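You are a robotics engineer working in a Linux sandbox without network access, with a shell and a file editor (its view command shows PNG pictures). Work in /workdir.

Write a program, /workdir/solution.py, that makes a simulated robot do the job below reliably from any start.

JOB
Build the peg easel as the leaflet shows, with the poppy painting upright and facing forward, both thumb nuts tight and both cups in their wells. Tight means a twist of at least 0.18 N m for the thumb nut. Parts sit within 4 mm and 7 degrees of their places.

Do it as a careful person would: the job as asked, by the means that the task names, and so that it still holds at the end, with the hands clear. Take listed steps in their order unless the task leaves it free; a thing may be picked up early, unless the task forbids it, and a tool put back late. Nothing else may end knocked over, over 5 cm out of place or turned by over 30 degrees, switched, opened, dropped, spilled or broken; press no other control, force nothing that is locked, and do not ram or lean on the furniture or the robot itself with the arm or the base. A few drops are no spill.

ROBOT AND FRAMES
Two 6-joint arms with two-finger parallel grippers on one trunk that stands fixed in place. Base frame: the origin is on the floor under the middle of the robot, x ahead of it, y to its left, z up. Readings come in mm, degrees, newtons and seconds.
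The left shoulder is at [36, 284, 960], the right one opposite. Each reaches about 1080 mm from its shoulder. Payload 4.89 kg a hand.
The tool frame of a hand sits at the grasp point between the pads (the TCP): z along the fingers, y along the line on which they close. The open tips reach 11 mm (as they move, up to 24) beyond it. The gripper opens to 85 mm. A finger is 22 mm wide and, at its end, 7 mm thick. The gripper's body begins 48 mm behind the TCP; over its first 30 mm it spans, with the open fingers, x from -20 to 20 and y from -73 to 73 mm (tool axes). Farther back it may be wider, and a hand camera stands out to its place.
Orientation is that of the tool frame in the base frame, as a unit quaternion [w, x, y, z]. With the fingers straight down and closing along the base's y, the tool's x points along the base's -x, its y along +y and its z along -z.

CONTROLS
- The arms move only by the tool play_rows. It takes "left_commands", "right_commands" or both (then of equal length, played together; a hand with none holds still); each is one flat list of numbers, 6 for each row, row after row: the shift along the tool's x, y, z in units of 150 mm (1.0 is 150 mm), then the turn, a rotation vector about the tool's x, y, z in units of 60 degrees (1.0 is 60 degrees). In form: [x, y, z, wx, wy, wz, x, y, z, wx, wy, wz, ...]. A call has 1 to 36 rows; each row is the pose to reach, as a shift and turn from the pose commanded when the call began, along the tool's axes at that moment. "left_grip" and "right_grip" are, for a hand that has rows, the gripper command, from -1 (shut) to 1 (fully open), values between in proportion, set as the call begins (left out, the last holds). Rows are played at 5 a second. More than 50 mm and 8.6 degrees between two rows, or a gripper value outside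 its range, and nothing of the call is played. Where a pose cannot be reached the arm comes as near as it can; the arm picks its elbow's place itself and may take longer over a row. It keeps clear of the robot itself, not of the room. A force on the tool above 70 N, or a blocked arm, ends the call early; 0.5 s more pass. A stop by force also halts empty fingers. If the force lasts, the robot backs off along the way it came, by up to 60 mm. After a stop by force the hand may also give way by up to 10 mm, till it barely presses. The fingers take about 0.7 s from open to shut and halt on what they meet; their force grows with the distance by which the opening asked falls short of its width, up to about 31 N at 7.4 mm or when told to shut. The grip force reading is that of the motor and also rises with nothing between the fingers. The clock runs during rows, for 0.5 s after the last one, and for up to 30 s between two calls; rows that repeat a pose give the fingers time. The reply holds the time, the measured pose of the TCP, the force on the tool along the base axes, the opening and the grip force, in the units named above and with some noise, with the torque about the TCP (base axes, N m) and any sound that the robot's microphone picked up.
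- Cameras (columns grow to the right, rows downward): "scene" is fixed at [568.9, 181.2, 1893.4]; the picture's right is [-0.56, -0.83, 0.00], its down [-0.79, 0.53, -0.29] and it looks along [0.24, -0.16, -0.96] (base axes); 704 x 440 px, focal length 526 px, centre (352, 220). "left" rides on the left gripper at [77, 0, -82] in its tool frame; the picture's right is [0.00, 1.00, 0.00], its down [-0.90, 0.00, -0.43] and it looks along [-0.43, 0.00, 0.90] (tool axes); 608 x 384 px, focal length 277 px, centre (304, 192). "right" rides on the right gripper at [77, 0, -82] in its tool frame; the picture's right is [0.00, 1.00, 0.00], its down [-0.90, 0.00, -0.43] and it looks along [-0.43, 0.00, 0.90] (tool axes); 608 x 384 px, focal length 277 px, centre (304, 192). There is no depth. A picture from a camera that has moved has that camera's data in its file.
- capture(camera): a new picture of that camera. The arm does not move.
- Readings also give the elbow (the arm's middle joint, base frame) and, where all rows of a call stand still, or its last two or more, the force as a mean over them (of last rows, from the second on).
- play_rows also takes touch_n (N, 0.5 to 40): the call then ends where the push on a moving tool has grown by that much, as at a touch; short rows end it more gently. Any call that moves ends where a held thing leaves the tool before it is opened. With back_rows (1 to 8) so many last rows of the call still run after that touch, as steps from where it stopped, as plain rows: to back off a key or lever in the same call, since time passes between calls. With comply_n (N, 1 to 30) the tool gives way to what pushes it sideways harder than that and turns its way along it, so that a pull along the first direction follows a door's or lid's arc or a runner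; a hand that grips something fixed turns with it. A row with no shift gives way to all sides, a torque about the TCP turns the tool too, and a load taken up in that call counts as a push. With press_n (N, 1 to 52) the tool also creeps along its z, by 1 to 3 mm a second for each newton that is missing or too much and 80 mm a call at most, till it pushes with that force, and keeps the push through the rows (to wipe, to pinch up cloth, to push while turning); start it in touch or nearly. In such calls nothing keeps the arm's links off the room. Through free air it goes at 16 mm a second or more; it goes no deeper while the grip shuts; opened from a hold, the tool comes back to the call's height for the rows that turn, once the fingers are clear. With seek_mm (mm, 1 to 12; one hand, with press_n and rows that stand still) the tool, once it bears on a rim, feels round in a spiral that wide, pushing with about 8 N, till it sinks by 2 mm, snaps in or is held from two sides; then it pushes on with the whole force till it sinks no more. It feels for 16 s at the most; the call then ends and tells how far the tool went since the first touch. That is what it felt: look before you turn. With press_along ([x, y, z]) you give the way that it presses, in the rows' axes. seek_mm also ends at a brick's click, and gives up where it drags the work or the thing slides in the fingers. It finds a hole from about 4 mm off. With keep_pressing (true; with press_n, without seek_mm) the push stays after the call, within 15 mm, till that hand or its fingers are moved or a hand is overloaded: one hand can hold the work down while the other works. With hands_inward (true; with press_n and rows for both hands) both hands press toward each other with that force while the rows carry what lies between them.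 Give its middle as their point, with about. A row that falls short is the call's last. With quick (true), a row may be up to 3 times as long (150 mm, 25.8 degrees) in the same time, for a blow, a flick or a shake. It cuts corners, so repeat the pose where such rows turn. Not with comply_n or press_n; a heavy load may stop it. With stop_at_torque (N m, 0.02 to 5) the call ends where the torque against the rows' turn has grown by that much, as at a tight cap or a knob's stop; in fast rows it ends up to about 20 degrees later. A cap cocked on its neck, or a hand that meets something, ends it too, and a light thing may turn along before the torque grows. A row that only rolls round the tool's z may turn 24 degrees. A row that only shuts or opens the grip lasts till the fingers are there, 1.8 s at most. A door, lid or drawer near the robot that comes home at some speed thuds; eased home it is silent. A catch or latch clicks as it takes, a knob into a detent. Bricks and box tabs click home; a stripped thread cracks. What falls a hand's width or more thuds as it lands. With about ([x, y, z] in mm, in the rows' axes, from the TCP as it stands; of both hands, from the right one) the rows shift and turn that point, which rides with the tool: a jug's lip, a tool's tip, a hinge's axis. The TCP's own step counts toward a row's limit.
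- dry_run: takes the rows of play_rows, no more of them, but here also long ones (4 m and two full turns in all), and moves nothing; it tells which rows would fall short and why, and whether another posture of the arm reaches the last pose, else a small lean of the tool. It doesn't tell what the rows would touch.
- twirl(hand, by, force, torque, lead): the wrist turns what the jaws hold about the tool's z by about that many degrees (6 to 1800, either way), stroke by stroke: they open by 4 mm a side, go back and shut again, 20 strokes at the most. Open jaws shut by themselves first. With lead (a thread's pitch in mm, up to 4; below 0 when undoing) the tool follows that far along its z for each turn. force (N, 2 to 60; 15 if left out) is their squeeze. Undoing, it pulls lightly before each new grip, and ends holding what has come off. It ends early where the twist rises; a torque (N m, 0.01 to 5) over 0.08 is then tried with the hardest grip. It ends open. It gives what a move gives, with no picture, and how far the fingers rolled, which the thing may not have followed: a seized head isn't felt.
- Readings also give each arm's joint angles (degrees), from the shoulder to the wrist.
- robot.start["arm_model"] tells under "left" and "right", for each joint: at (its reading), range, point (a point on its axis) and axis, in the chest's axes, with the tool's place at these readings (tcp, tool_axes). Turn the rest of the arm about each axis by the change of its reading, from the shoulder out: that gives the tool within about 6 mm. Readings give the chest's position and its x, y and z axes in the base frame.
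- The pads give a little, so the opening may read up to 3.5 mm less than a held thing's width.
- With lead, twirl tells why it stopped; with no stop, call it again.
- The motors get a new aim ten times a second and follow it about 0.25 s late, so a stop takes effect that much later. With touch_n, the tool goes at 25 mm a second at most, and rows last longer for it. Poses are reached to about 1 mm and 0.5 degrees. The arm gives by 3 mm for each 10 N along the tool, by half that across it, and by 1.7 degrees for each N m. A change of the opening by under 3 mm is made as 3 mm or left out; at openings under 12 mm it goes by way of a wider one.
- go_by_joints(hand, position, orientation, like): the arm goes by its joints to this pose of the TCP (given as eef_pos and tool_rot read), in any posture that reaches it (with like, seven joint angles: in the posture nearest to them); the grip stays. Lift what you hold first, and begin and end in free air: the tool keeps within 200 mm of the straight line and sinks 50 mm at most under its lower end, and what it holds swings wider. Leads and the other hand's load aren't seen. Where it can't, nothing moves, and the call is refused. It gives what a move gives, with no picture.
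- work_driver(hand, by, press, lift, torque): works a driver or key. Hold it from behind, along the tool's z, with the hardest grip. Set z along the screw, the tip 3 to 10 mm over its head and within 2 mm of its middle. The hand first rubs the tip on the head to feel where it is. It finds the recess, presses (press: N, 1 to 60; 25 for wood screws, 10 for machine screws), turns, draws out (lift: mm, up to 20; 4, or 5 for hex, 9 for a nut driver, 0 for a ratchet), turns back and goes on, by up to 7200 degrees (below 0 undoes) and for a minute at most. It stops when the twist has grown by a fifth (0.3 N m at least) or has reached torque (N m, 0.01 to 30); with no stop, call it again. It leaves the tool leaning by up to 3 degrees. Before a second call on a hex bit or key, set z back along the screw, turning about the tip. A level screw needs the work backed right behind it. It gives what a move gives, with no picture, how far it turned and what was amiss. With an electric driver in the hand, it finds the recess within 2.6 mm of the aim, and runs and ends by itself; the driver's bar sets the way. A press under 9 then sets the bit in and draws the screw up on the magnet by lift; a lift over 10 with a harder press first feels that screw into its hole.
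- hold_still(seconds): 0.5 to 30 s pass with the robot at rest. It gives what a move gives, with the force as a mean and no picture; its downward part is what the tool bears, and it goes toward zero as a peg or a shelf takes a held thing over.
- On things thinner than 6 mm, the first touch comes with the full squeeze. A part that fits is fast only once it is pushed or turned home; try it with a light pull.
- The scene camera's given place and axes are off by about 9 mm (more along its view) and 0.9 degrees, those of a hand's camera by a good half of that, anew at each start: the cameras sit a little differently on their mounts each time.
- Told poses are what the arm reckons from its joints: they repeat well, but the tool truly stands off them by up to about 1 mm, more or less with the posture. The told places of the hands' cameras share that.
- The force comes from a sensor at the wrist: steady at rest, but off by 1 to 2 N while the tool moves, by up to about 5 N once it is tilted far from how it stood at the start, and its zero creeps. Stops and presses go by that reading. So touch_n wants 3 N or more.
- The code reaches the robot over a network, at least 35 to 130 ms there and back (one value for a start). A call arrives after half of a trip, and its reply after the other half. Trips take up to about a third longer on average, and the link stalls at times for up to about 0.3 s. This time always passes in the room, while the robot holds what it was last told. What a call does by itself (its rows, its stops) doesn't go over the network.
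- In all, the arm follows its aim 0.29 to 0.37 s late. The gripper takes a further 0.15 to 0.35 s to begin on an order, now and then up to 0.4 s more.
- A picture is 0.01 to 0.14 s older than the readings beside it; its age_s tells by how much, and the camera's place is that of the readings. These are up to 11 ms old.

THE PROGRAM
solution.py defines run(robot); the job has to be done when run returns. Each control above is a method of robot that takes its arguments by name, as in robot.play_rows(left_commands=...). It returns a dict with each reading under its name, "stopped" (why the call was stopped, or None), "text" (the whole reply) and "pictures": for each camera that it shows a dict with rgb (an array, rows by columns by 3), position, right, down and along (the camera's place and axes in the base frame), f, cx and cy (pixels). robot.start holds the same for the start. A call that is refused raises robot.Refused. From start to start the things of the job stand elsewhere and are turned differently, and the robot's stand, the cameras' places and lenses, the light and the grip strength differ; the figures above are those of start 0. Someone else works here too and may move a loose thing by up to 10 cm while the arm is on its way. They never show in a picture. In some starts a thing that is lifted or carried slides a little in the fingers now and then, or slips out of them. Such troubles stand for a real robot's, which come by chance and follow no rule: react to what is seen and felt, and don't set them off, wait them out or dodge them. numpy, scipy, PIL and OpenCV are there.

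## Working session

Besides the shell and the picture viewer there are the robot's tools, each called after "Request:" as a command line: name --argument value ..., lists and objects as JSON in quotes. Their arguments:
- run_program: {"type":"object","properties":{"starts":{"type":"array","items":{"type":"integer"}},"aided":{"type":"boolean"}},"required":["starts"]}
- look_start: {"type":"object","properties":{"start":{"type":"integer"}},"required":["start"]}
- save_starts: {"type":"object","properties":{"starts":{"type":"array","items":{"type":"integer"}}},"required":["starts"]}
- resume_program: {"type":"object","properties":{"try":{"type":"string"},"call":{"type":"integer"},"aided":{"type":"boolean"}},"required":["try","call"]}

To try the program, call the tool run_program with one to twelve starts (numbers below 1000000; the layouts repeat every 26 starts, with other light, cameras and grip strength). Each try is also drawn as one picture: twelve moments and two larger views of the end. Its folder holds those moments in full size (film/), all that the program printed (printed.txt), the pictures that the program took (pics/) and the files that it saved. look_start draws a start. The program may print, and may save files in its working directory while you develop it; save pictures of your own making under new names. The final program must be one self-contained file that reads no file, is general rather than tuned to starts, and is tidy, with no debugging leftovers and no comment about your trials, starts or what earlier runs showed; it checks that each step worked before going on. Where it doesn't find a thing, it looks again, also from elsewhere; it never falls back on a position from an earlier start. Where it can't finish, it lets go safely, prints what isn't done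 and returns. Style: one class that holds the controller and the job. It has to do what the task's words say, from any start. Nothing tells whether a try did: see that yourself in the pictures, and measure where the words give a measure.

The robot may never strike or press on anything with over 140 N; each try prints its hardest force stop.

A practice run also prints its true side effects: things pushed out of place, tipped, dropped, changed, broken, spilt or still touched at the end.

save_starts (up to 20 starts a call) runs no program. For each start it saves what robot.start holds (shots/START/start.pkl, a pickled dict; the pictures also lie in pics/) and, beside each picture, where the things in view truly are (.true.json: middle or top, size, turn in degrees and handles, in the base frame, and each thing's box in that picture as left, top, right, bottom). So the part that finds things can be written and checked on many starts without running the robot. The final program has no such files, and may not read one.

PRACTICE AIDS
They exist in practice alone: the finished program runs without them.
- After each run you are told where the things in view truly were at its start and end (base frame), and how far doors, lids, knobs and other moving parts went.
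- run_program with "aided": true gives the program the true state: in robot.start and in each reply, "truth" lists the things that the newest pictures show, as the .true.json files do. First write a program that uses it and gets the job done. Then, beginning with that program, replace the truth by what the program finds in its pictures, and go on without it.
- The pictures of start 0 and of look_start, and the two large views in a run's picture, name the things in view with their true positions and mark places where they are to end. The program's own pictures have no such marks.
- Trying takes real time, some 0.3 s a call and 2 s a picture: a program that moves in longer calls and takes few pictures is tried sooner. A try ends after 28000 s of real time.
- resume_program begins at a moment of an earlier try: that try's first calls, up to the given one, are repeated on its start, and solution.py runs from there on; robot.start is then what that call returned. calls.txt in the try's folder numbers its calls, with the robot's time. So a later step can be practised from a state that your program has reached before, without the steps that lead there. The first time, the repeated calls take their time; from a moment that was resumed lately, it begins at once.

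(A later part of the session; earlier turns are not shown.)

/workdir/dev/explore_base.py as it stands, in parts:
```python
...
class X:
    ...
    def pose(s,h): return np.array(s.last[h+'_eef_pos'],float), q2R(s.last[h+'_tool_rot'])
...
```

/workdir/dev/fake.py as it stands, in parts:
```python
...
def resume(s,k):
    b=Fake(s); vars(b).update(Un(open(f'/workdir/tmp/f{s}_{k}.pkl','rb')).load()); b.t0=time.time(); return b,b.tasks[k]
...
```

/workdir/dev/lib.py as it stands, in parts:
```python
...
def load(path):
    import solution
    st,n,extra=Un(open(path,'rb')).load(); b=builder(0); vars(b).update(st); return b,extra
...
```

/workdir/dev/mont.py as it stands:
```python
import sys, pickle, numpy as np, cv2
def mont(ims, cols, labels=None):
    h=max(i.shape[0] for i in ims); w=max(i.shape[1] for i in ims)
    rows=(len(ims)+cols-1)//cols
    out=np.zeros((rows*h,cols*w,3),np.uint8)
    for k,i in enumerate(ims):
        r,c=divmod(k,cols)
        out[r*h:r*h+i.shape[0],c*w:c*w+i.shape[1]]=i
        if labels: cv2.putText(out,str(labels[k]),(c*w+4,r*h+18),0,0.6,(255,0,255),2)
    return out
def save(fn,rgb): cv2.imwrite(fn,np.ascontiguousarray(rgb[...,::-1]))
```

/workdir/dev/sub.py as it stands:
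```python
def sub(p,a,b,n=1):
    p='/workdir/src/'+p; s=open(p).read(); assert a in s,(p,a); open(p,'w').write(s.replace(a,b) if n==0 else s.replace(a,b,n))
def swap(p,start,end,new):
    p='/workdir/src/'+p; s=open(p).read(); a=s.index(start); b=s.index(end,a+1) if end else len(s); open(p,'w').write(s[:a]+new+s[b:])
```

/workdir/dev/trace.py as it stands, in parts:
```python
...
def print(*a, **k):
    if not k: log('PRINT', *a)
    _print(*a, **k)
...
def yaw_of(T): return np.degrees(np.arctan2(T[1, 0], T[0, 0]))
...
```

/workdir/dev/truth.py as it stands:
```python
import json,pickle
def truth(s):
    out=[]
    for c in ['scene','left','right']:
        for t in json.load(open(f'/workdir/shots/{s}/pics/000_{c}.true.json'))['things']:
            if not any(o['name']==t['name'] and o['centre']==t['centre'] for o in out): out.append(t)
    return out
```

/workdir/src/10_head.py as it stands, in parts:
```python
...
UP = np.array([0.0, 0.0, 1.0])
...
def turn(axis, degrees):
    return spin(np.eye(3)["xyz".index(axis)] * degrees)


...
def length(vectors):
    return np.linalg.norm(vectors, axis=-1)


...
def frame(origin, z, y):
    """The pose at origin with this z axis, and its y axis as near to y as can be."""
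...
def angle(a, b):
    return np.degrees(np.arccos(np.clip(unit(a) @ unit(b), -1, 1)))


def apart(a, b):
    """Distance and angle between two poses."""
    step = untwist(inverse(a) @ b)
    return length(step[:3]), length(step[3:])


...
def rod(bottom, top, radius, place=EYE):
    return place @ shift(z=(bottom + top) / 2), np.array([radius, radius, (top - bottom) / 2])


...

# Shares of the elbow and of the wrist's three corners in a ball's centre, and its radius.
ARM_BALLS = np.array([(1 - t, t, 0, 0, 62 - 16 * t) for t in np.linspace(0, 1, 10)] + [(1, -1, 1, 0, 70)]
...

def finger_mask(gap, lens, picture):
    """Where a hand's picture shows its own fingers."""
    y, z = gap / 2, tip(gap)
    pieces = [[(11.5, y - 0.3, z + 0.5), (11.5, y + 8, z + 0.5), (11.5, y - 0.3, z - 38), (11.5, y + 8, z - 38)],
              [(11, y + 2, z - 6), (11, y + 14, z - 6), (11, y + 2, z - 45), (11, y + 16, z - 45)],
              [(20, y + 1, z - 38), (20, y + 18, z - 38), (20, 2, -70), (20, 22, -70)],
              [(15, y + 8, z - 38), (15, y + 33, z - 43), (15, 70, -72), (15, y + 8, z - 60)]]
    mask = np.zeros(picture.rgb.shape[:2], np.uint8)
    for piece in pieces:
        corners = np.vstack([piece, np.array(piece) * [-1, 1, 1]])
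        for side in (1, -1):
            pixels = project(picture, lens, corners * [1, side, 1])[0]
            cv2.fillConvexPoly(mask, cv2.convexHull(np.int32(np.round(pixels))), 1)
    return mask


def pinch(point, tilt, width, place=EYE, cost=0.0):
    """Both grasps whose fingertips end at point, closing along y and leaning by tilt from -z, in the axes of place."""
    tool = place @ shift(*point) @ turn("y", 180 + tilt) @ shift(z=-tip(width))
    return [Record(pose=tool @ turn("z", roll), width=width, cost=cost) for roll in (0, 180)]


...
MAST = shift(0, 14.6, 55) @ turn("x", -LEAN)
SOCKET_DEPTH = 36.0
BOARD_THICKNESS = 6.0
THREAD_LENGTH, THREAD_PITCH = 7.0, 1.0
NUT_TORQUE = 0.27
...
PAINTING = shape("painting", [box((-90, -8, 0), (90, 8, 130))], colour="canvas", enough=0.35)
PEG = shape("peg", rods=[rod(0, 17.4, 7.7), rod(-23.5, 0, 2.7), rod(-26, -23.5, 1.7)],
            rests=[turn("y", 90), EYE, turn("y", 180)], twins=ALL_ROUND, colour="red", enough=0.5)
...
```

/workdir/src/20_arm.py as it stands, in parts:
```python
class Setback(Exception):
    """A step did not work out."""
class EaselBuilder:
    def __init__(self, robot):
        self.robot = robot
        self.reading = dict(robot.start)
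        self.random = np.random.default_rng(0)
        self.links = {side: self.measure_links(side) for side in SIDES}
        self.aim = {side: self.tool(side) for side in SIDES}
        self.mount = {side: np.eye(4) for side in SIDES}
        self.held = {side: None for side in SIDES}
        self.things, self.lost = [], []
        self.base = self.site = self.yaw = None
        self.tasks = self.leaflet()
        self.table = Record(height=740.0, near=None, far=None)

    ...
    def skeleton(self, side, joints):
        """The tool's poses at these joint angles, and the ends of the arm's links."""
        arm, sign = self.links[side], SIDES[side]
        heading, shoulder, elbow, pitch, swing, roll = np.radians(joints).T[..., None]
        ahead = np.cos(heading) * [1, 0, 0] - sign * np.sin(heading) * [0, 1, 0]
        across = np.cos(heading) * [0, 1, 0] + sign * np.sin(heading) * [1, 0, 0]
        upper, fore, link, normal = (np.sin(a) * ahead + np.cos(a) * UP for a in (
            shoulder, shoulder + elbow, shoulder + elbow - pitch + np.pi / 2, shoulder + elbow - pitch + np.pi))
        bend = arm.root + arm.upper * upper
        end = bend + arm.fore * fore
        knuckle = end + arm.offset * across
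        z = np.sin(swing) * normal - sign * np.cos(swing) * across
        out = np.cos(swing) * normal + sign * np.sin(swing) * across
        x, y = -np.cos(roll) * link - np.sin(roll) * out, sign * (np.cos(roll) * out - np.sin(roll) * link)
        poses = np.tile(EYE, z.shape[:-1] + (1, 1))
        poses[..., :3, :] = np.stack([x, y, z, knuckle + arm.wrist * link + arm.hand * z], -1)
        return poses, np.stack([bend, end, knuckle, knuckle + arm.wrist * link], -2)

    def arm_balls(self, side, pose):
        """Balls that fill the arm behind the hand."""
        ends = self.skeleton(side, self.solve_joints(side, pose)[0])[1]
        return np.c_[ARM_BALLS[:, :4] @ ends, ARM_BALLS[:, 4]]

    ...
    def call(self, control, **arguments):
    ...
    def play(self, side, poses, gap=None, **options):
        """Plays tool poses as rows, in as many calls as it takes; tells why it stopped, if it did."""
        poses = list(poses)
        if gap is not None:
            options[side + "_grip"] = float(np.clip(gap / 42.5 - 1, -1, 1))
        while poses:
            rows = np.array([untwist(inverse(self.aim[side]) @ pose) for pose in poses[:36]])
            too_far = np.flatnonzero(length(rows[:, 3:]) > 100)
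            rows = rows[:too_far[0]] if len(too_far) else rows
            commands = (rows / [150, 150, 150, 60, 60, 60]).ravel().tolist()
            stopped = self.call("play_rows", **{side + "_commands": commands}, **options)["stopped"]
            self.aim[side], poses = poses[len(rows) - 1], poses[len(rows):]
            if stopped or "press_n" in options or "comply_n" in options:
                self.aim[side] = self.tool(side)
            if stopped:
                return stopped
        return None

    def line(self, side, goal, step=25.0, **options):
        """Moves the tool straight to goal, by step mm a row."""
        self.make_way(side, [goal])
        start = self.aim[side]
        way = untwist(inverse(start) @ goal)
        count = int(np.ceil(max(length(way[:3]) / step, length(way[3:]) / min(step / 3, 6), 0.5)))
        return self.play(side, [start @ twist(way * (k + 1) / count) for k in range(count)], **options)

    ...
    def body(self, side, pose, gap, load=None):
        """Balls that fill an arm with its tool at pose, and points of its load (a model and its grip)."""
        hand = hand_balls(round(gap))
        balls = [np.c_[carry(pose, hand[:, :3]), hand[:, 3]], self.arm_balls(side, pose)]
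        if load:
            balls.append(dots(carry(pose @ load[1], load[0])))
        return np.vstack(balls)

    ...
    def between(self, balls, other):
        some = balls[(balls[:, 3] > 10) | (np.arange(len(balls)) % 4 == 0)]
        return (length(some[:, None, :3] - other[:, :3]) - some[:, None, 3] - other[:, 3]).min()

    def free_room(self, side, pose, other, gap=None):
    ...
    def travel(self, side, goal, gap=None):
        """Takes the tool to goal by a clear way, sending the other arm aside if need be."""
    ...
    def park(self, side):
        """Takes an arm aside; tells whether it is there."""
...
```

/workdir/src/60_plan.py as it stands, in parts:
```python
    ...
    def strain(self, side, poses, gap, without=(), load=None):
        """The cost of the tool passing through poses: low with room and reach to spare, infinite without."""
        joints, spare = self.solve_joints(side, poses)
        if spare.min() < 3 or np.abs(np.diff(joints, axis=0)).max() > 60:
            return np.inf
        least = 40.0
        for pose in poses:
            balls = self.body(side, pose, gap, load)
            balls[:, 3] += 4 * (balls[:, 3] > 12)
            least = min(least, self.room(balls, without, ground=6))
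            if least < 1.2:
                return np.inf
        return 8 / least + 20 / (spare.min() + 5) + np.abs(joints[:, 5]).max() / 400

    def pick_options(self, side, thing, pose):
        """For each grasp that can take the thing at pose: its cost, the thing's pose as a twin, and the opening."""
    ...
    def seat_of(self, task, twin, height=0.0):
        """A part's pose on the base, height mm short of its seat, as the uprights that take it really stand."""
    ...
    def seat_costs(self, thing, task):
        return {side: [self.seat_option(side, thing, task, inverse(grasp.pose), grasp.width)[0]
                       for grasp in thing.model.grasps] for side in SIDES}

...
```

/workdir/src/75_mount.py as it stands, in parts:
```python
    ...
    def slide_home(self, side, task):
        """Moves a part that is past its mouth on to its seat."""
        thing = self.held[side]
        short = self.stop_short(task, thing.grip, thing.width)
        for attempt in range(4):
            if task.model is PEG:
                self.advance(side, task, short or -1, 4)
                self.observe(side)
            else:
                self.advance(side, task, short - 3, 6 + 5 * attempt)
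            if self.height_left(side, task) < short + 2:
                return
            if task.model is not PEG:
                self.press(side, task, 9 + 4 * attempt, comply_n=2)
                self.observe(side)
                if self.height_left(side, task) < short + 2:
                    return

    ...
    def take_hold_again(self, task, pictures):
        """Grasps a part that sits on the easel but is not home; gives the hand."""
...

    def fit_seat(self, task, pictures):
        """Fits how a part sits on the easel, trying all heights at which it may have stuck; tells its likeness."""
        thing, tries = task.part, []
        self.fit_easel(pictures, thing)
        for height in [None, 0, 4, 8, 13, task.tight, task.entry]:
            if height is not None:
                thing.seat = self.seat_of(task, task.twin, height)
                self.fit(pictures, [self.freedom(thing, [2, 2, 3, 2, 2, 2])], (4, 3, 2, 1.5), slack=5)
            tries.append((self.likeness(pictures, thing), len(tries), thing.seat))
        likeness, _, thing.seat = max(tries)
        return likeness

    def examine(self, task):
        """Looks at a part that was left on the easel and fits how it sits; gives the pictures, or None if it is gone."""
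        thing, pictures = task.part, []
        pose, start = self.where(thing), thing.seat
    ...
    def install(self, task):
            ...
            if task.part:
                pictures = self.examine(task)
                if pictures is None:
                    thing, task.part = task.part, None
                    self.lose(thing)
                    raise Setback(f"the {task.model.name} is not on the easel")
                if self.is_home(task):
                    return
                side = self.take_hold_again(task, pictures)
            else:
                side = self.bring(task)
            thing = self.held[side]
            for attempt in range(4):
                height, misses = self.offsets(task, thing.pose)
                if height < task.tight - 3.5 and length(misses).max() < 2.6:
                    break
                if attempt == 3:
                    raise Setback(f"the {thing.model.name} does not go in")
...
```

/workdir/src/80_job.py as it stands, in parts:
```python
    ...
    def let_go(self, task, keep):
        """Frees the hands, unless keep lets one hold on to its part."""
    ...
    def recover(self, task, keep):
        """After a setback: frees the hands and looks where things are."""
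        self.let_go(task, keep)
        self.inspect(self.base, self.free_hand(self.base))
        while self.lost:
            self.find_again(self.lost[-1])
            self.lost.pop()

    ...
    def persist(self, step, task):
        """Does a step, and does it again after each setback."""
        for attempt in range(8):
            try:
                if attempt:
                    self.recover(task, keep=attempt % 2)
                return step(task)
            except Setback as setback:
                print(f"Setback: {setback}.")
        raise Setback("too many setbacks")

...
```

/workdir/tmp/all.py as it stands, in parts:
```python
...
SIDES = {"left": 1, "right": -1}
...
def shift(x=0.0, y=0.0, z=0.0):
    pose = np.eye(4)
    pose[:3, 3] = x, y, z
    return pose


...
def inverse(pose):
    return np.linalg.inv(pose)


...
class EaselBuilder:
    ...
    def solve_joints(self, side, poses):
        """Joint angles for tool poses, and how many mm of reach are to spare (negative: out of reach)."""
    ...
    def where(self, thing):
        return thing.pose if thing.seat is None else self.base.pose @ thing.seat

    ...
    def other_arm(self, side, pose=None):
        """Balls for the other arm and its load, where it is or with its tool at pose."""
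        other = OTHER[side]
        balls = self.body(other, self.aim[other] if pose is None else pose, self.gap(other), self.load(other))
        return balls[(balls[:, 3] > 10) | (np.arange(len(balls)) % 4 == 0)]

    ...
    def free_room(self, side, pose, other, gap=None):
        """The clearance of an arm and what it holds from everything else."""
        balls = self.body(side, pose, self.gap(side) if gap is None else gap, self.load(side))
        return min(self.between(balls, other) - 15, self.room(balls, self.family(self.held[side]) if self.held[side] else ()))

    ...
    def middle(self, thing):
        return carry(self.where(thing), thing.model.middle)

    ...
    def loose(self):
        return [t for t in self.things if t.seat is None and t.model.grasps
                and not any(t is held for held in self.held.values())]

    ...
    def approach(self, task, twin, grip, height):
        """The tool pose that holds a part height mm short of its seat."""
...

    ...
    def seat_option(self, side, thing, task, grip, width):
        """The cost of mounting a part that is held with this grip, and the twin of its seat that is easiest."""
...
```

View /workdir/runs/017_start3/film/11_1223s.png

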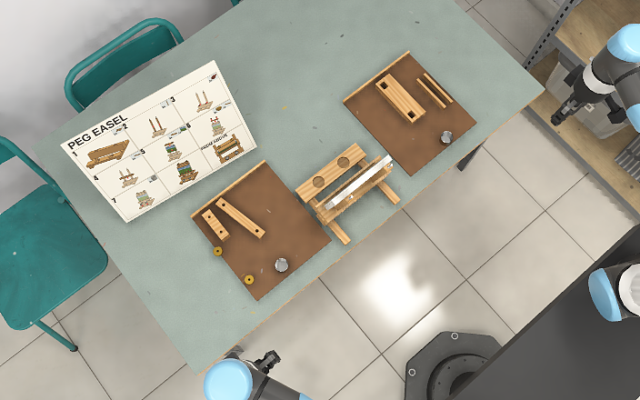

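```bash
cd /workdir; export OMP_NUM_THREADS=1 OPENBLAS_NUM_THREADS=1; sed -n 62,217p runs/017_start3/log.txt | cut -c1-330 | grep -v "TRUE" | head -120
```

```text
[142] === install peg t 263.6 real 267
[148] inspect left peg [747.91 293.01 754.63] yaw 113.2 tilt 90.4 like 0.85 3
[148] grasp left peg cost 4.7 open 30 tip [0.31 0.   3.5 ] z [-0.82  0.   -0.57] x [-0.57  0.    0.82] 
[154]     l  {'touch_n': 6} pos [729.3 282.8 775.4] F [0.9 0.5 0.4] T [ 0.01  0.1  -0.02] gap 30.0  
[155]     l  {'left_grip': -1.0} pos [729.2 282.9 775.4] F [0.9 0.3 0.1] T [ 0.05  0.07 -0.01] gap 15.9  
[157]   grip like 0.62 change [-0.95 -0.11 -0.79  0.3   1.91  0.3 ]
[162]   grip like 0.7 change [ 0.19 -0.03  0.18  0.02 -0.87  0.  ]
[165]   grip2 like 0.67 change [-0.29  0.02  0.58  0.06 -0.17  0.1 ]
[165]   fit base [-0.   -0.    0.   -0.01 -0.01 -0.  ] part [-0.03  0.03  0.06 -0.02 -0.03 -0.  ] like [0.94 0.9  0.7  0.52] tops [1.1 0.4 0.6] [-0.2  0.6  0.3]
[171]   grip2 like 0.59 change [ 0.09 -0.1  -0.21 -0.09 -0.32 -0.2 ]
[171]   fit base [ 0.  0. -0.  0. -0. -0.] part [-0.03 -0.09 -0.   -0.09  0.08 -0.21] like [0.95 0.9  0.9  0.6  0.46 0.52] tops [0.5 0.7 0.5] [0.  0.7 0.3]
[171]   aligned [-0.12 -0.03  0.19  0.25 -0.03  0.14]
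[172]     l  {'touch_n': 5} pos [ 705.5 -115.5  844.4] F [0.7 0.6 1.1] T [-0.06  0.11 -0.08] gap 15.5  
[172]   left 18.7
[174]   grip2 like 0.57 change [-0.14  0.23  0.36 -0.11 -1.68  0.04]
[174]   fit base [ 0.03  0.08 -0.04  0.01 -0.   -0.03] part [ 0.    0.02 -0.01 -0.01 -0.09  0.01] like [0.94 0.92 0.57 0.42] tops [ 1.5 -0.   0.5] [ 0.5  1.8 -0.2]
[174]   entered True 18.8
[175]     l  {'touch_n': 4} pos [ 718.2 -114.8  843.1] F [0.6 1.2 0.3] T [-0.15  0.13 -0.11] gap 15.5  
[175]   left 5.7
[177]   grip2 like 0.51 change [-1.59 -0.07  2.52  0.13 -0.04  0.14]
[177]   fit base [ 0.   -0.01  0.   -0.    0.    0.  ] part [ 1.59  0.06 -2.47 -0.03  0.14  0.01] like [0.91 0.92 0.55 0.19] tops [1.  1.6 0.3] [-0.   1.6 -0. ]
[181]   SHORT left [ 500.  470. 1040.] (np.float64(4.966890375275119), np.float64(0.11459152082899488))
[189]   fit base [-1.51  0.16 -1.17 -0.37  0.07  0.06] part [-1.26  1.33  7.47  0.91 -0.28  0.  ] like [0.91 0.88 0.73 0.55] tops [ 0.   0.1 -0. ] [-1.6  0.2 -0. ]
[189] EXAMINED peg like 0.68 height 7.6 miss [2.3] lean 1.8 not home
[189] grasp left peg cost 2.2 open 26 tip [0.  0.  3.5] z [ 0.  0. -1.] x [-1.  0. -0.] 
[191]   SHORT left [ 713.69   75.18 1027.97] (np.float64(3.143509186210175), np.float64(0.24478871373977826))
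[196]     l  {'touch_n': 6} pos [ 704.6 -114.6  821.8] F [ 0.5 -0.6  2.1] T [ 0.06  0.18 -0.01] gap 26.3  
[197]     l  {'left_grip': -1.0} pos [ 704.5 -114.5  821.6] F [ 0.4 -0.8  2.6] T [0.06 0.29 0.02] gap 15.5  
[200]   grip2 like 0.6 change [ 0.35  0.   -1.3  -0.34  0.53  0.  ]
[200]   fit base [-0.01 -0.01  0.03 -0.01  0.01 -0.  ] part [-0.19  0.13 -0.8   0.    4.18  0.  ] like [0.9  0.84 0.69 0.36] tops [-1.4  0.8  0.4] [-2.2  0.9  0.4]
[204]   grip2 like 0.71 change [-0.13 -0.11  1.46 -0.37 -3.35 -0.  ]
[204]   fit base [ 0.03  0.02 -0.03  0.07  0.03  0.02] part [-0.07 -0.    0.11 -0.04 -0.02  0.  ] like [0.84 0.85 0.81 0.56] tops [-0.7  0.4  0.7] [-2.4  1.   0.4]
[211]   grip2 like 0.69 change [ 0.67 -0.08 -0.98 -0.2  -0.61 -0.01]
[211]   fit base [ 0.01 -0.04 -0.02  0.03  0.03 -0.02] part [-0.4  -0.04  0.59  0.15  0.68 -0.01] like [0.87 0.88 0.84 0.78 0.62 0.55] tops [-0.2  0.8  0.6] [-2.   0.8  0.4]
[211]   aligned [-0.13 -0.23 -0.15 -0.07  0.25  0.27]
[212]     l  {'touch_n': 5} pos [ 692.7 -113.2  826.9] F [ 0.8 -1.1  2.7] T [0.05 0.31 0.  ] gap 15.5  
[212]   left 18.9
[214]   grip2 like 0.74 change [ 0.73  0.08 -0.82 -0.03 -2.04  0.  ]
[214]   fit base [-0.   -0.02  0.03 -0.03  0.    0.01] part [ 0.1  -0.   -0.08  0.02  0.01  0.  ] like [0.9  0.86 0.75 0.64] tops [-0.1  0.8  0.5] [-2.   0.8  0.4]
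[214]   entered True 20.8
[215]     l  {'touch_n': 4} pos [ 712.3 -113.1  820.9] F [0.1 0.  3.2] T [ 0.04  0.25 -0.07] gap 15.5  
[215]   left -0.2
[217]   grip2 like 0.64 change [-0.73  0.08  0.77  0.37  1.66 -0.  ]
[217]   fit base [ 0.05 -0.34  0.13  0.03 -0.12  0.04] part [ 0.28  0.03 -0.46  0.21 -0.01 -0.  ] like [0.91 0.83 0.68 0.58] tops [-0.   0.8  0.6] [-0.7  0.5  0. ]
[228]   fit base [-1.    0.41 -0.33 -0.12  0.05 -0.17] part [ 0.18 -0.12  0.21  0.48  2.37  0.19] like [0.9  0.89 0.63 0.73] tops [ 0.5  0.3 -0. ] [-1.1 -0.3 -0. ]
[228] EXAMINED peg like 0.73 height 0.1 miss [1.3] lean 3.1 HOME
[228] === install peg t 424.5 real 432
[240] inspect left peg [764.5  371.52 754.88] yaw -171.6 tilt 90.3 like 0.85 3
[240] grasp left peg cost 4.8 open 30 tip [0.31 0.   3.5 ] z [-0.82  0.   -0.57] x [-0.57  0.    0.82] 
[247]     l  {'touch_n': 6} pos [762.9 348.9 776.5] F [-0.7  1.1  0.7] T [-0.02 -0.07 -0.04] gap 30.3 stopped in row 6 (left hand): TOUCH 
[248]     l  {'left_grip': -1.0} pos [762.8 348.7 776.5] F [-1.   0.7  0.6] T [-0.07 -0.11 -0.07] gap 15.9  
[250]   grip like 0.62 change [ 0.57 -0.28  0.49  0.31  1.18  0.17]
[253]   grip like 0.66 change [ 0.33  0.07  0.28  0.11 -0.81  0.22]
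[258]   grip2 like 0.63 change [-1.32  0.23  1.98 -0.03 -0.44  0.2 ]
[258]   fit base [ 0.  0. -0. -0. -0. -0.] part [-0.05  0.07  0.08  0.04  0.    0.13] like [0.93 0.94 0.7  0.49] tops [0.4 1.4 0.3] [-1.4  0.8 -0. ]
[266]   grip2 like 0.62 change [-0.24  0.01  0.44 -0.12 -0.08 -0.18]
[266]   fit base [ 0.01  0.    0.01  0.    0.   -0.01] part [ 0.09 -0.02 -0.16  0.01 -0.   -0.  ] like [0.93 0.87 0.93 0.63 0.58 0.49] tops [0.3 0.5 0.4] [-1.2  1.1 -0. ]
[266]   aligned [-0.14  0.25 -0.29 -0.01 -0.03 -0.2 ]
[267]     l  {'touch_n': 5} pos [704.7   6.3 848.1] F [ 0.5 -0.1  1.5] T [ 0.03  0.11 -0.04] gap 15.9  
[267]   left 19.4
[269]   grip2 like 0.65 change [ 0.11  0.11 -0.29  0.16  0.43  0.3 ]
[269]   fit base [-0.   -0.    0.   -0.01  0.    0.  ] part [-0.11 -0.07  0.22  0.17 -0.59  0.16] like [0.92 0.87 0.61 0.55] tops [0.3 0.8 0.5] [-1.1  2.  -0. ]
[269]   entered True 19.9
[270]     l  {'touch_n': 4} pos [719.1   6.5 845.1] F [0.4 0.1 1. ] T [-0.01  0.08 -0.05] gap 15.9  
[270]   left 4.6
[272]   grip2 like 0.66 change [ 0.12 -0.08 -0.12 -0.   -0.27 -0.1 ]
[272]   fit base [-0.    0.01  0.02  0.02  0.02  0.01] part [ 0.02 -0.01 -0.03 -0.05 -0.13 -0.09] like [0.85 0.86 0.68 0.4 ] tops [-0.   0.8  0.1] [-1.2  2.  -0. ]
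[283]   fit base [ 0.17 -0.16 -0.55 -0.37  0.03 -0.12] part [-0.11 -0.07  5.46  0.33 -0.85 -0.  ] like [0.91 0.93 0.77 0.71] tops [-0.9 -0.1 -0.3] [-0.4 -0.1 -0. ]
[283] EXAMINED peg like 0.79 height 5.5 miss [1.3] lean 2.5 not home
[283] grasp left peg cost 2.1 open 26 tip [0.  0.  3.5] z [ 0.  0. -1.] x [1. 0. 0.] 
[290]   SHORT left [679.47   2.59 825.85] (np.float64(17.1602448584241), np.float64(6.311465315741463)) left hand out of reach, approached as far as the arm can: row 2 (row 2: joint 6 at its end (1 is at the shoulder); short by 18.0 mm and 7.0 degrees)
[291]     l  {'touch_n': 6} pos [687.9   4.  824.6] F [ 0.8 -1.2  3.2] T [0.06 0.33 0.09] gap 25.9  
[292]     l  {'left_grip': -1.0} pos [687.9   3.9 824.5] F [ 0.7 -1.1  3.2] T [0.06 0.34 0.08] gap 0.0  
[292]   SHORT left [705.12   4.26 821.95] (np.float64(17.408528649580166), np.float64(6.806677514315308))
[293]   SHORT left [705.12   4.26 821.95] (np.float64(17.408528649580166), np.float64(6.806677514315308))
[293] SETBACK in grasp : the fingers missed the peg
[293] PRINT Setback: the fingers missed the peg.
[298] inspect right base [727.68 -52.6  769.33] yaw -89.6 tilt 0.2 like 0.9 2
[298] === install peg t 566.3 real 568
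[309]   fit base [ 1.19 -1.04  0.74  0.1  -0.16  0.09] part [-0.19 -0.09  5.38  2.62 -3.51 -9.33] like [0.92 0.93 0.76 0.79] tops [-0.4  0.   0. ] [ 1.   0.2 -0. ]
[309] EXAMINED peg like 0.81 height 5.6 miss [1.8] lean 4.4 not home
[309] grasp left peg cost 2.1 open 26 tip [0.  0.  3.5] z [ 0.  0. -1.] x [-1.  0. -0.] 
[310] SETBACK in travel : no clear way for the left hand
[310] PRINT Setback: no clear way for the left hand.
[317] inspect right base [727.57 -52.48 768.75] yaw -89.6 tilt 0.0 like 0.89 2
[317] === install peg t 609.4 real 604
[326]   fit base [ 1.63 -0.82  1.15 -0.07  0.16  0.01] part [-0.02  0.01  5.48 -1.94  3.37 -9.34] like [0.91 0.94 0.74 0.77] tops [-1.1 -0.1 -0. ] [ 0.2  0.2 -0. ]
[326] EXAMINED peg like 0.79 height 5.6 miss [1.7] lean 3.9 not home
[326] grasp left peg cost 2.1 open 26 tip [0.  0.  3.5] z [ 0.  0. -1.] x [-1.  0. -0.] 
[330] SETBACK in travel : no clear way for the left hand
[330] PRINT Setback: no clear way for the left hand.
[335] inspect right base [727.65 -52.49 769.02] yaw -89.5 tilt 0.1 like 0.9 2
[335] === install peg t 653.4 real 638
[344]   fit base [ 1.72 -0.75  0.94 -0.04  0.05 -0.05] part [-0.02  0.08  5.44 -1.57  3.09 -9.35] like [0.92 0.92 0.75 0.77] tops [-1. -0. -0.] [-0.1  0.  -0. ]
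[344] EXAMINED peg like 0.8 height 5.5 miss [1.1] lean 2.7 not home
[344] grasp left peg cost 2.1 open 26 tip [0.  0.  3.5] z [ 0.  0. -1.] x [1. 0. 0.] 
[349] SETBACK in travel : no clear way for the left hand
[349] PRINT Setback: no clear way for the left hand.
[355] inspect right base [727.5  -52.34 769.05] yaw -89.6 tilt 0.1 like 0.9 2
[355] === install peg t 699.0 real 671
[364]   fit base [ 1.56 -0.69  1.01 -0.05  0.08 -0.05] part [-0.06 -0.09  5.45  1.07 -2.78  0.26] like [0.92 0.92 0.75 0.77] tops [-1.1 -0.  -0. ] [-0.3  0.  -0. ]
[364] EXAMINED peg like 0.79 height 5.5 miss [1.2] lean 3.0 not home
[364] grasp left peg cost 2.1 open 26 tip [0.  0.  3.5] z [ 0.  0. -1.] x [-1.  0. -0.] 
[368] SETBACK in travel : no clear way for the left hand
[368] PRINT Setback: no clear way for the left hand.
[374] inspect right base [727.65 -52.37 768.64] yaw -89.5 tilt 0.1 like 0.85 2
[374] === install peg t 742.2 real 702
[383]   fit base [ 1.8  -1.13  1.44  0.01  0.13 -0.11] part [-0.01  0.05  5.48 -1.16  2.88  0.26] like [0.91 0.92 0.73 0.78] tops [-1.1  0.  -0. ] [ 0.6  0.4 -0. ]
[383] EXAMINED peg like 0.79 height 5.5 miss [1.2] lean 2.7 not home
[383] grasp left peg cost 2.1 open 26 tip [0.  0.  3.5] z [ 0.  0. -1.] x [-1.  0. -0.] 
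[387] SETBACK in travel : no clear way for the left hand
[387] PRINT Setback: no clear way for the left hand.
[392] inspect right base [727.8  -52.4  768.87] yaw -89.5 tilt 0.1 like 0.89 2
[392] === install peg t 786.4 real 736
[401]   fit base [ 1.64 -1.05  1.26  0.02  0.06 -0.05] part [ 0.06  0.1   5.51 -1.05  2.85  0.29] like [0.9  0.92 0.74 0.75] tops [-0.7 -0.  -0.2] [0.1 0.  0. ]
[401] EXAMINED peg like 0.78 height 5.5 miss [1.3] lean 2.7 not home
[401] grasp left peg cost 2.1 open 26 tip [0.  0.  3.5] z [ 0.  0. -1.] x [-1.  0. -0.] 
[406] SETBACK in travel : no clear way for the left hand
[406] PRINT Setback: no clear way for the left hand.
[413] inspect right base [727.75 -52.63 769.15] yaw -89.5 tilt 0.1 like 0.92 2
```

```bash
cd /workdir; export OMP_NUM_THREADS=1 OPENBLAS_NUM_THREADS=1; cat > tmp/a.py <<'E'
exec(open('/workdir/dev/lib.py').read())
for c in ('0293','0310'):
    b,_=load(f'runs/017_start3/c{c}_recover.pkl')
    print(c)
    for s in SIDES:
        print(s,b.tool(s)[:3,3],b.tool(s)[:3,2],b.reading[s+'_joint angles'],b.solve_joints(s,b.tool(s)))
    task=b.tasks[3]; thing=task.part
    for side in SIDES:
      for g in thing.model.grasps[:2]:
        cost,twin=b.seat_option(side,thing,task,inverse(g.pose),g.width)
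        if twin is not None:
            tool=b.where(thing)@inverse(task.twin)@twin@g.pose
            print(side,cost,b.solve_joints(side,[tool,tool@shift(z=-60),b.approach(task,twin,inverse(g.pose),0)]),b.free_room(side,tool@shift(z=-60),b.other_arm(side)))
E
python3 tmp/a.py; grep -n "peg" runs/017_start0/log.txt | cut -c1-200 | grep -v TRUE
```

```text
0293
left [687.9   3.9 824.5] [ 0.98  0.05 -0.19] [34.4, 65.9, 0.0, 91.1, 233.5, 126.8, -175.3] (array([  34.37,   65.9 ,   91.09,  233.47,  126.78, -175.29]), array(-99.))
right [686.8 -95.  910.1] [ 0.34  0.7  -0.63] [2.3, 31.7, 0.0, 110.5, 172.8, 47.0, -87.0] (array([  2.34,  31.64, 110.53, 172.69,  47.03, -87.09]), array(347.69))
left 2.140380687161603 (array([[  33.65,   68.37,   87.02,  234.57,  126.88,  176.54],
       [  37.5 ,   65.28,   94.68,  238.54,  130.66,  177.49],
       [  31.87,   65.72,   90.38,  231.9 ,  121.32, -172.35]]), array([-99.  , -99.  , 237.77])) 40.14646628551651
left 2.1403806871616027 (array([[  33.65,   68.37,   87.02,  234.57,  126.88,  176.54],
       [  37.5 ,   65.28,   94.68,  238.54,  130.66,  177.49],
       [  31.87,   65.72,   90.38,  231.9 ,  121.32, -172.35]]), array([-99.  , -99.  , 237.77])) 40.1464662855164
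right 2.2099414998284526 (array([[ 31.73,  67.59,  89.83, 237.66, 117.66,  14.57],
       [ 34.84,  64.38,  98.51, 242.82, 120.73,  15.19],
       [ 32.69,  66.1 ,  89.06, 230.9 , 121.63,   7.44]]), array([234.97, 280.15, 231.11])) -95.85492466741564
right 2.2099414998284526 (array([[ 31.73,  67.59,  89.83, 237.66, 117.66,  14.57],
       [ 34.84,  64.38,  98.51, 242.82, 120.73,  15.19],
       [ 32.69,  66.1 ,  89.06, 230.9 , 121.63,   7.44]]), array([234.97, 280.15, 231.11])) -95.85492466741573
0310
left [710.6  -3.4 916.8] [ 0.17  0.14 -0.98] [26.7, 41.5, 0.0, 68.6, 115.4, 101.5, -166.1] (array([  26.73,   41.51,   68.54,  115.37,  101.52, -166.17]), array(138.6))
right [ 499.5 -469.5 1039.4] [-0.01  0.   -1.  ] [-24.0, -7.6, 0.0, 112.3, 104.5, 90.1, -23.9] (array([-24.  ,  -7.62, 112.24, 104.31,  90.14, -23.88]), array(357.76))
left 2.1404184508529163 (array([[  33.34,   68.44,   87.41,  235.59,  125.76,  176.32],
       [  37.12,   65.39,   95.17,  239.77,  129.48,  177.19],
       [  31.9 ,   65.77,   90.36,  232.01,  121.49, -172.35]]), array([-99.  , -99.  , 237.64])) 39.76903685309216
left 2.1404184508529163 (array([[  33.34,   68.44,   87.41,  235.59,  125.76,  176.32],
       [  37.12,   65.39,   95.17,  239.77,  129.48,  177.19],
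       [  31.9 ,   65.77,   90.36,  232.01,  121.49, -172.35]]), array([-99.  , -99.  , 237.64])) 39.76903685309216
right 2.3137422859340635 (array([[ 32.13,  67.96,  89.15, 237.6 , 118.94,  14.35],
       [ 35.36,  64.8 ,  97.7 , 242.67, 122.12,  14.98],
       [ 32.69,  66.13,  89.07, 231.08, 121.53,   7.33]]), array([231.55, 275.79, 231.18])) 39.03988843514859
right 2.3137422859340635 (array([[ 32.13,  67.96,  89.15, 237.6 , 118.94,  14.35],
       [ 35.36,  64.8 ,  97.7 , 242.67, 122.12,  14.98],
       [ 32.69,  66.13,  89.07, 231.08, 121.53,   7.33]]), array([231.55, 275.79, 231.18])) 39.03988843514859
2:[28] survey; known ['base', 'parts board', 'parts board', 'ledge', 'holder', 'painting', 'upright', 'upright', 'rail', 'cup', 'cup', 'nut', 'nut', 'peg', 'peg']
3:[56] survey; known ['base', 'parts board', 'parts board', 'ledge', 'holder', 'painting', 'upright', 'upright', 'rail', 'cup', 'cup', 'nut', 'nut', 'peg', 'peg']
69:[200] === install peg t 363.4 real 345
70:[206] inspect left peg [776.19 378.48 762.29] yaw 1.4 tilt 0.7 like 0.81 3
71:[206] grasp left peg cost 2.6 open 30 tip [0.  0.  3.5] z [ 0.  0. -1.] x [-1.  0. -0.] 
94:[257] EXAMINED peg like 0.64 height 1.2 miss [0.9] lean 1.5 HOME
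97:[257] === install peg t 455.7 real 443
98:[266] inspect left peg [819.68 415.3  748.29] yaw 95.6 tilt 90.0 like 0.8 3
99:[266] grasp left peg cost 7.8 open 30 tip [-4.09  0.    3.5 ] z [-0.98  0.   -0.17] x [ 0.17  0.   -0.98] 
121:[312] EXAMINED peg like 0.78 height 8.2 miss [0.6] lean 0.6 not home
124:[312] grasp left peg cost 2.5 open 26 tip [0.  0.  3.5] z [ 0.  0. -1.] x [-1.  0. -0.] 
132:[335] EXAMINED peg like 0.8 height 0.4 miss [1.] lean 2.4 HOME
```

```bash
cd /workdir; export OMP_NUM_THREADS=1 OPENBLAS_NUM_THREADS=1; cat > tmp/e.py <<'E'
exec(open('/workdir/dev/sub.py').read())
swap('10_head.py','# Shares of the elbow','def finger_mask','''# Shares of the shoulder, the elbow and the wrist's three corners in a ball's centre, and its radius.
ARM_BALLS = np.array([(1 - t, t, -1, 1, 0, 70) for t in (0.3, 0.5, 0.7, 0.85, 1)]
                     + [(0, 1 - t, t, 0, 0, 62 - 16 * t) for t in np.linspace(0, 1, 10)]
                     + [(0, 0, 1 - t, t, 0, 50) for t in (-0.2, 0.3, 0.65, 1)]
                     + [(0, 0, 0, 1 - t, t, 48) for t in (-0.25, 0.5)])


''')
sub('20_arm.py','np.stack([bend, end, knuckle, knuckle + arm.wrist * link], -2)','np.stack([arm.root + 0 * bend, bend, end, knuckle, knuckle + arm.wrist * link], -2)')
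sub('20_arm.py','np.c_[ARM_BALLS[:, :4] @ ends, ARM_BALLS[:, 4]]','np.c_[ARM_BALLS[:, :5] @ ends, ARM_BALLS[:, 5]]')
sub('20_arm.py','''            stopped = self.call("play_rows", **{side + "_commands": commands}, **options)["stopped"]
            self.aim[side], poses = poses[len(rows) - 1], poses[len(rows):]
            if stopped or "press_n" in options or "comply_n" in options:
                self.aim[side] = self.tool(side)
            if stopped:
                return stopped
''','''            reply = self.call("play_rows", **{side + "_commands": commands}, **options)
            self.aim[side], poses = poses[len(rows) - 1], poses[len(rows):]
            short = "out of reach" in reply["text"] and max(apart(self.tool(side), self.aim[side])) > 2
            if reply["stopped"] or short or "press_n" in options or "comply_n" in options:
                self.aim[side] = self.tool(side)
            if reply["stopped"]:
                return reply["stopped"]
            if short:
                raise Setback(f"the {side} hand fell short of its goal")
''')
sub('20_arm.py','''        some = balls[(balls[:, 3] > 10) | (np.arange(len(balls)) % 4 == 0)]
        return (length(some[:, None, :3] - other[:, :3]) - some[:, None, 3] - other[:, 3]).min()
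''','''        """The least distance between the balls of two arms, less the berth that the robot gives to its big links."""
        some = balls[(balls[:, 3] > 10) | (np.arange(len(balls)) % 4 == 0)]
        mine, its = (radii + np.clip(2 * (radii - 42), 0, 30) for radii in (some[:, 3], other[:, 3]))
        return (length(some[:, None, :3] - other[:, :3]) - mine[:, None] - its).min()
''')
sub('60_plan.py','''        return 8 / least + 20 / (spare.min() + 5) + np.abs(joints[:, 5]).max() / 400
''','''        roll = np.abs(joints[:, 5]).max()
        return 8 / least + 20 / (spare.min() + 5) + roll / 400 + max(roll - 155, 0) / 8 + self.doubt * self.random.random()
''')
sub('60_plan.py','''        """The cost of the tool passing through poses: low with room and reach to spare, infinite without."""''','''        """The cost of the tool passing through poses: low with room and reach to spare, infinite without.

        After setbacks the costs are shaken, so that another way gets its turn.
        """''')
sub('20_arm.py','''        self.base = self.site = self.yaw = None
''','''        self.base = self.site = self.yaw = None
        self.doubt = 0
''')
sub('80_job.py','''            try:
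                if attempt:
''','''            try:
                self.doubt = min(max(attempt - 1, 0), 3)
                if attempt:
''')
sub('75_mount.py','''    def fit_seat(self, task, pictures):''','''    def push_home(self, task):
        """Pushes a peg that sits in its hole the rest of the way, with the tips of the shut fingers."""
        thing = task.part
        grips = [inverse(pinch([0, 0, PEG_HEAD], tilt, 0)[0].pose) for tilt in (0, 15)]
        plans = [(*self.seat_option(side, thing, task, grip, 0), side, grip) for side in SIDES for grip in grips]
        cost, twin, side, grip = min(plans, key=lambda plan: plan[0])
        if cost == np.inf:
            raise Setback("no hand can reach the peg on the easel")
        before = self.approach(task, twin, grip, task.entry + 15)
        self.travel(side, before, gap=0)
        self.line(side, self.approach(task, twin, grip, -1), step=4, touch_n=4)
        self.line(side, before, step=12)
        thing.seat = self.seat_of(task, task.twin)

    def fit_seat(self, task, pictures):''')
sub('75_mount.py','''        likeness, _, thing.seat = max(tries)
        return likeness

    def examine''','''        likeness, _, thing.seat = max(tries)
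        if thing.model.round:
            thing.seat = frame(thing.seat[:3, 3], thing.seat[:3, 2], thing.meant[:3, 1])
        return likeness

    def examine''')
sub('75_mount.py','''                side = self.take_hold_again(task, pictures)
''','''                if task.model is PEG:
                    self.push_home(task)
                    continue
                side = self.take_hold_again(task, pictures)
''')
sub('10_head.py','SOCKET_DEPTH = 36.0\n','SOCKET_DEPTH = 36.0\nPEG_HEAD = 17.4\n')
sub('10_head.py','rod(0, 17.4, 7.7)','rod(0, PEG_HEAD, 7.7)')
sub('80_job.py','''        self.let_go(task, keep)
        self.inspect''','''        self.let_go(task, keep)
        for side in SIDES:
            if not self.held[side]:
                self.park(side)
        self.inspect''')
E
python3 tmp/e.py; cat > tmp/a.py <<'E'
import sys
sys.argv=['x']; __name__='x'; exec(open('/workdir/dev/fake.py').read())
for c in ('0595','0605','0606'):
    b,_=load(f'runs/017_start3/c{c}_recover.pkl')
    print(b.between(b.body('right',b.tool('right'),60),b.other_arm('right')))
for s in (18,19,22,25):
    b,task=resume(s,3); b.snap=lambda:0; b.doubt=0
    t=[t for t in b.loose() if t.model is PEG][0]
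    print(s,b.middle(t),yaw_of(t.pose),angle(t.pose[:3,2],UP),'near',b.table.near,[ (o.model.name,b.middle(o).round()) for o in b.things if o is not t and length(b.middle(o)-b.middle(t))<110])
    costs=b.seat_costs(t,task)
    print({k:np.round(v,1) for k,v in costs.items()})
    for side in SIDES: print(side,{k:round(v[0],1) for k,v in b.pick_options(side,t,t.pose).items()})
E
python3 tmp/a.py
```

```text
-8.22499690313282
-18.57079244341284
-18.357812112232182
18 [926. 210. 754.] 174.0 89.99999999999999 near 710 [('parts board', array([910., 145., 749.])), ('peg block', array([990., 235., 761.])), ('rail', array([950., 165., 754.])), ('nut', array([850., 237., 753.]))]
{'left': array([2.9, 2.9, 2.3, 3.4, 2.4, 2.7, 2.5, 4. , 3.3, 4.1, 4.1, 4.5, inf, inf, inf, inf, inf, inf, inf, inf, inf, inf, inf, inf, inf, inf, inf, inf, inf, inf, inf, inf]), 'right': array([3. , 3. , 2.2, 4.1, 2.2, 3.9, 2.3, 4.2, 3.1, 5.9, 8.3, 8.4, inf, inf, inf, inf, inf, inf, inf, inf, inf, inf, inf, inf, inf, inf, inf, inf, inf, inf, inf, inf])}
left {}
right {}
19 [950. 374. 754.] -13.000000000000002 89.99999999999999 near 660 [('peg block', array([940., 335., 761.])), ('nut', array([873., 308., 753.]))]
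{'left': array([3. , 3. , 2.2, 3.8, 2.3, 3.2, 2.3, 4. , 3.1, 4.1, 4. , 5.5, inf, inf, inf, inf, inf, inf, inf, inf, inf, inf, inf, inf, inf, inf, inf, inf, inf, inf, inf, inf]), 'right': array([2.9, 2.9, 2.2, 3.6, 2.3, 3. , 2.3, 4. , 3.1, 4.8, inf, 7.1, inf, inf, inf, inf, inf, inf, inf, inf, inf, inf, inf, inf, inf, inf, inf, inf, inf, inf, inf, inf])}
left {}
right {}
22 [905. 249. 756.] -172.0 96.00000000000001 near 610 [('parts board', array([810., 195., 749.])), ('peg block', array([890., 285., 761.])), ('rail', array([850., 215., 754.])), ('nut', array([800., 264., 753.])), ('nut', array([854., 344., 747.]))]
{'left': array([2.7, 2.7, 2.2, 3.3, 2.3, 2.6, 2.3, 4. , 3.1, 4.1, 4. , 4.6, inf, inf, inf, inf, inf, inf, inf, inf, inf, inf, inf, inf, inf, inf, inf, inf, inf, inf, inf, inf]), 'right': array([3. , 3. , 2.2, 3.8, 2.2, 3.2, 2.3, 4. , 3.1, 4.3, 4.8, 5.1, inf, inf, inf, inf, inf, inf, inf, inf, inf, inf, inf, inf, inf, inf, inf, inf, inf, inf, inf, inf])}
left {}
right {}
25 [843. 303. 754.] 38.0 89.99999999999999 near 610 [('parts board', array([810., 245., 749.])), ('peg block', array([890., 335., 761.])), ('rail', array([850., 265., 754.]))]
{'left': array([2.9, 2.9, 2.2, 3.6, 2.2, 3. , 2.3, 4. , 3.1, 4.1, 4. , 5.4, inf, inf, inf, inf, inf, inf, inf, inf, inf, inf, inf, inf, inf, inf, inf, inf, inf, inf, inf, inf]), 'right': array([2.8, 2.8, 2.2, 3.4, 2.3, 2.7, 2.3, 4. , 3.1, 4.4, 6.9, 7. , inf, inf, inf, inf, inf, inf, inf, inf, inf, inf, inf, inf, inf, inf, inf, inf, inf, inf, inf, inf])}
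left {}
right {}
```

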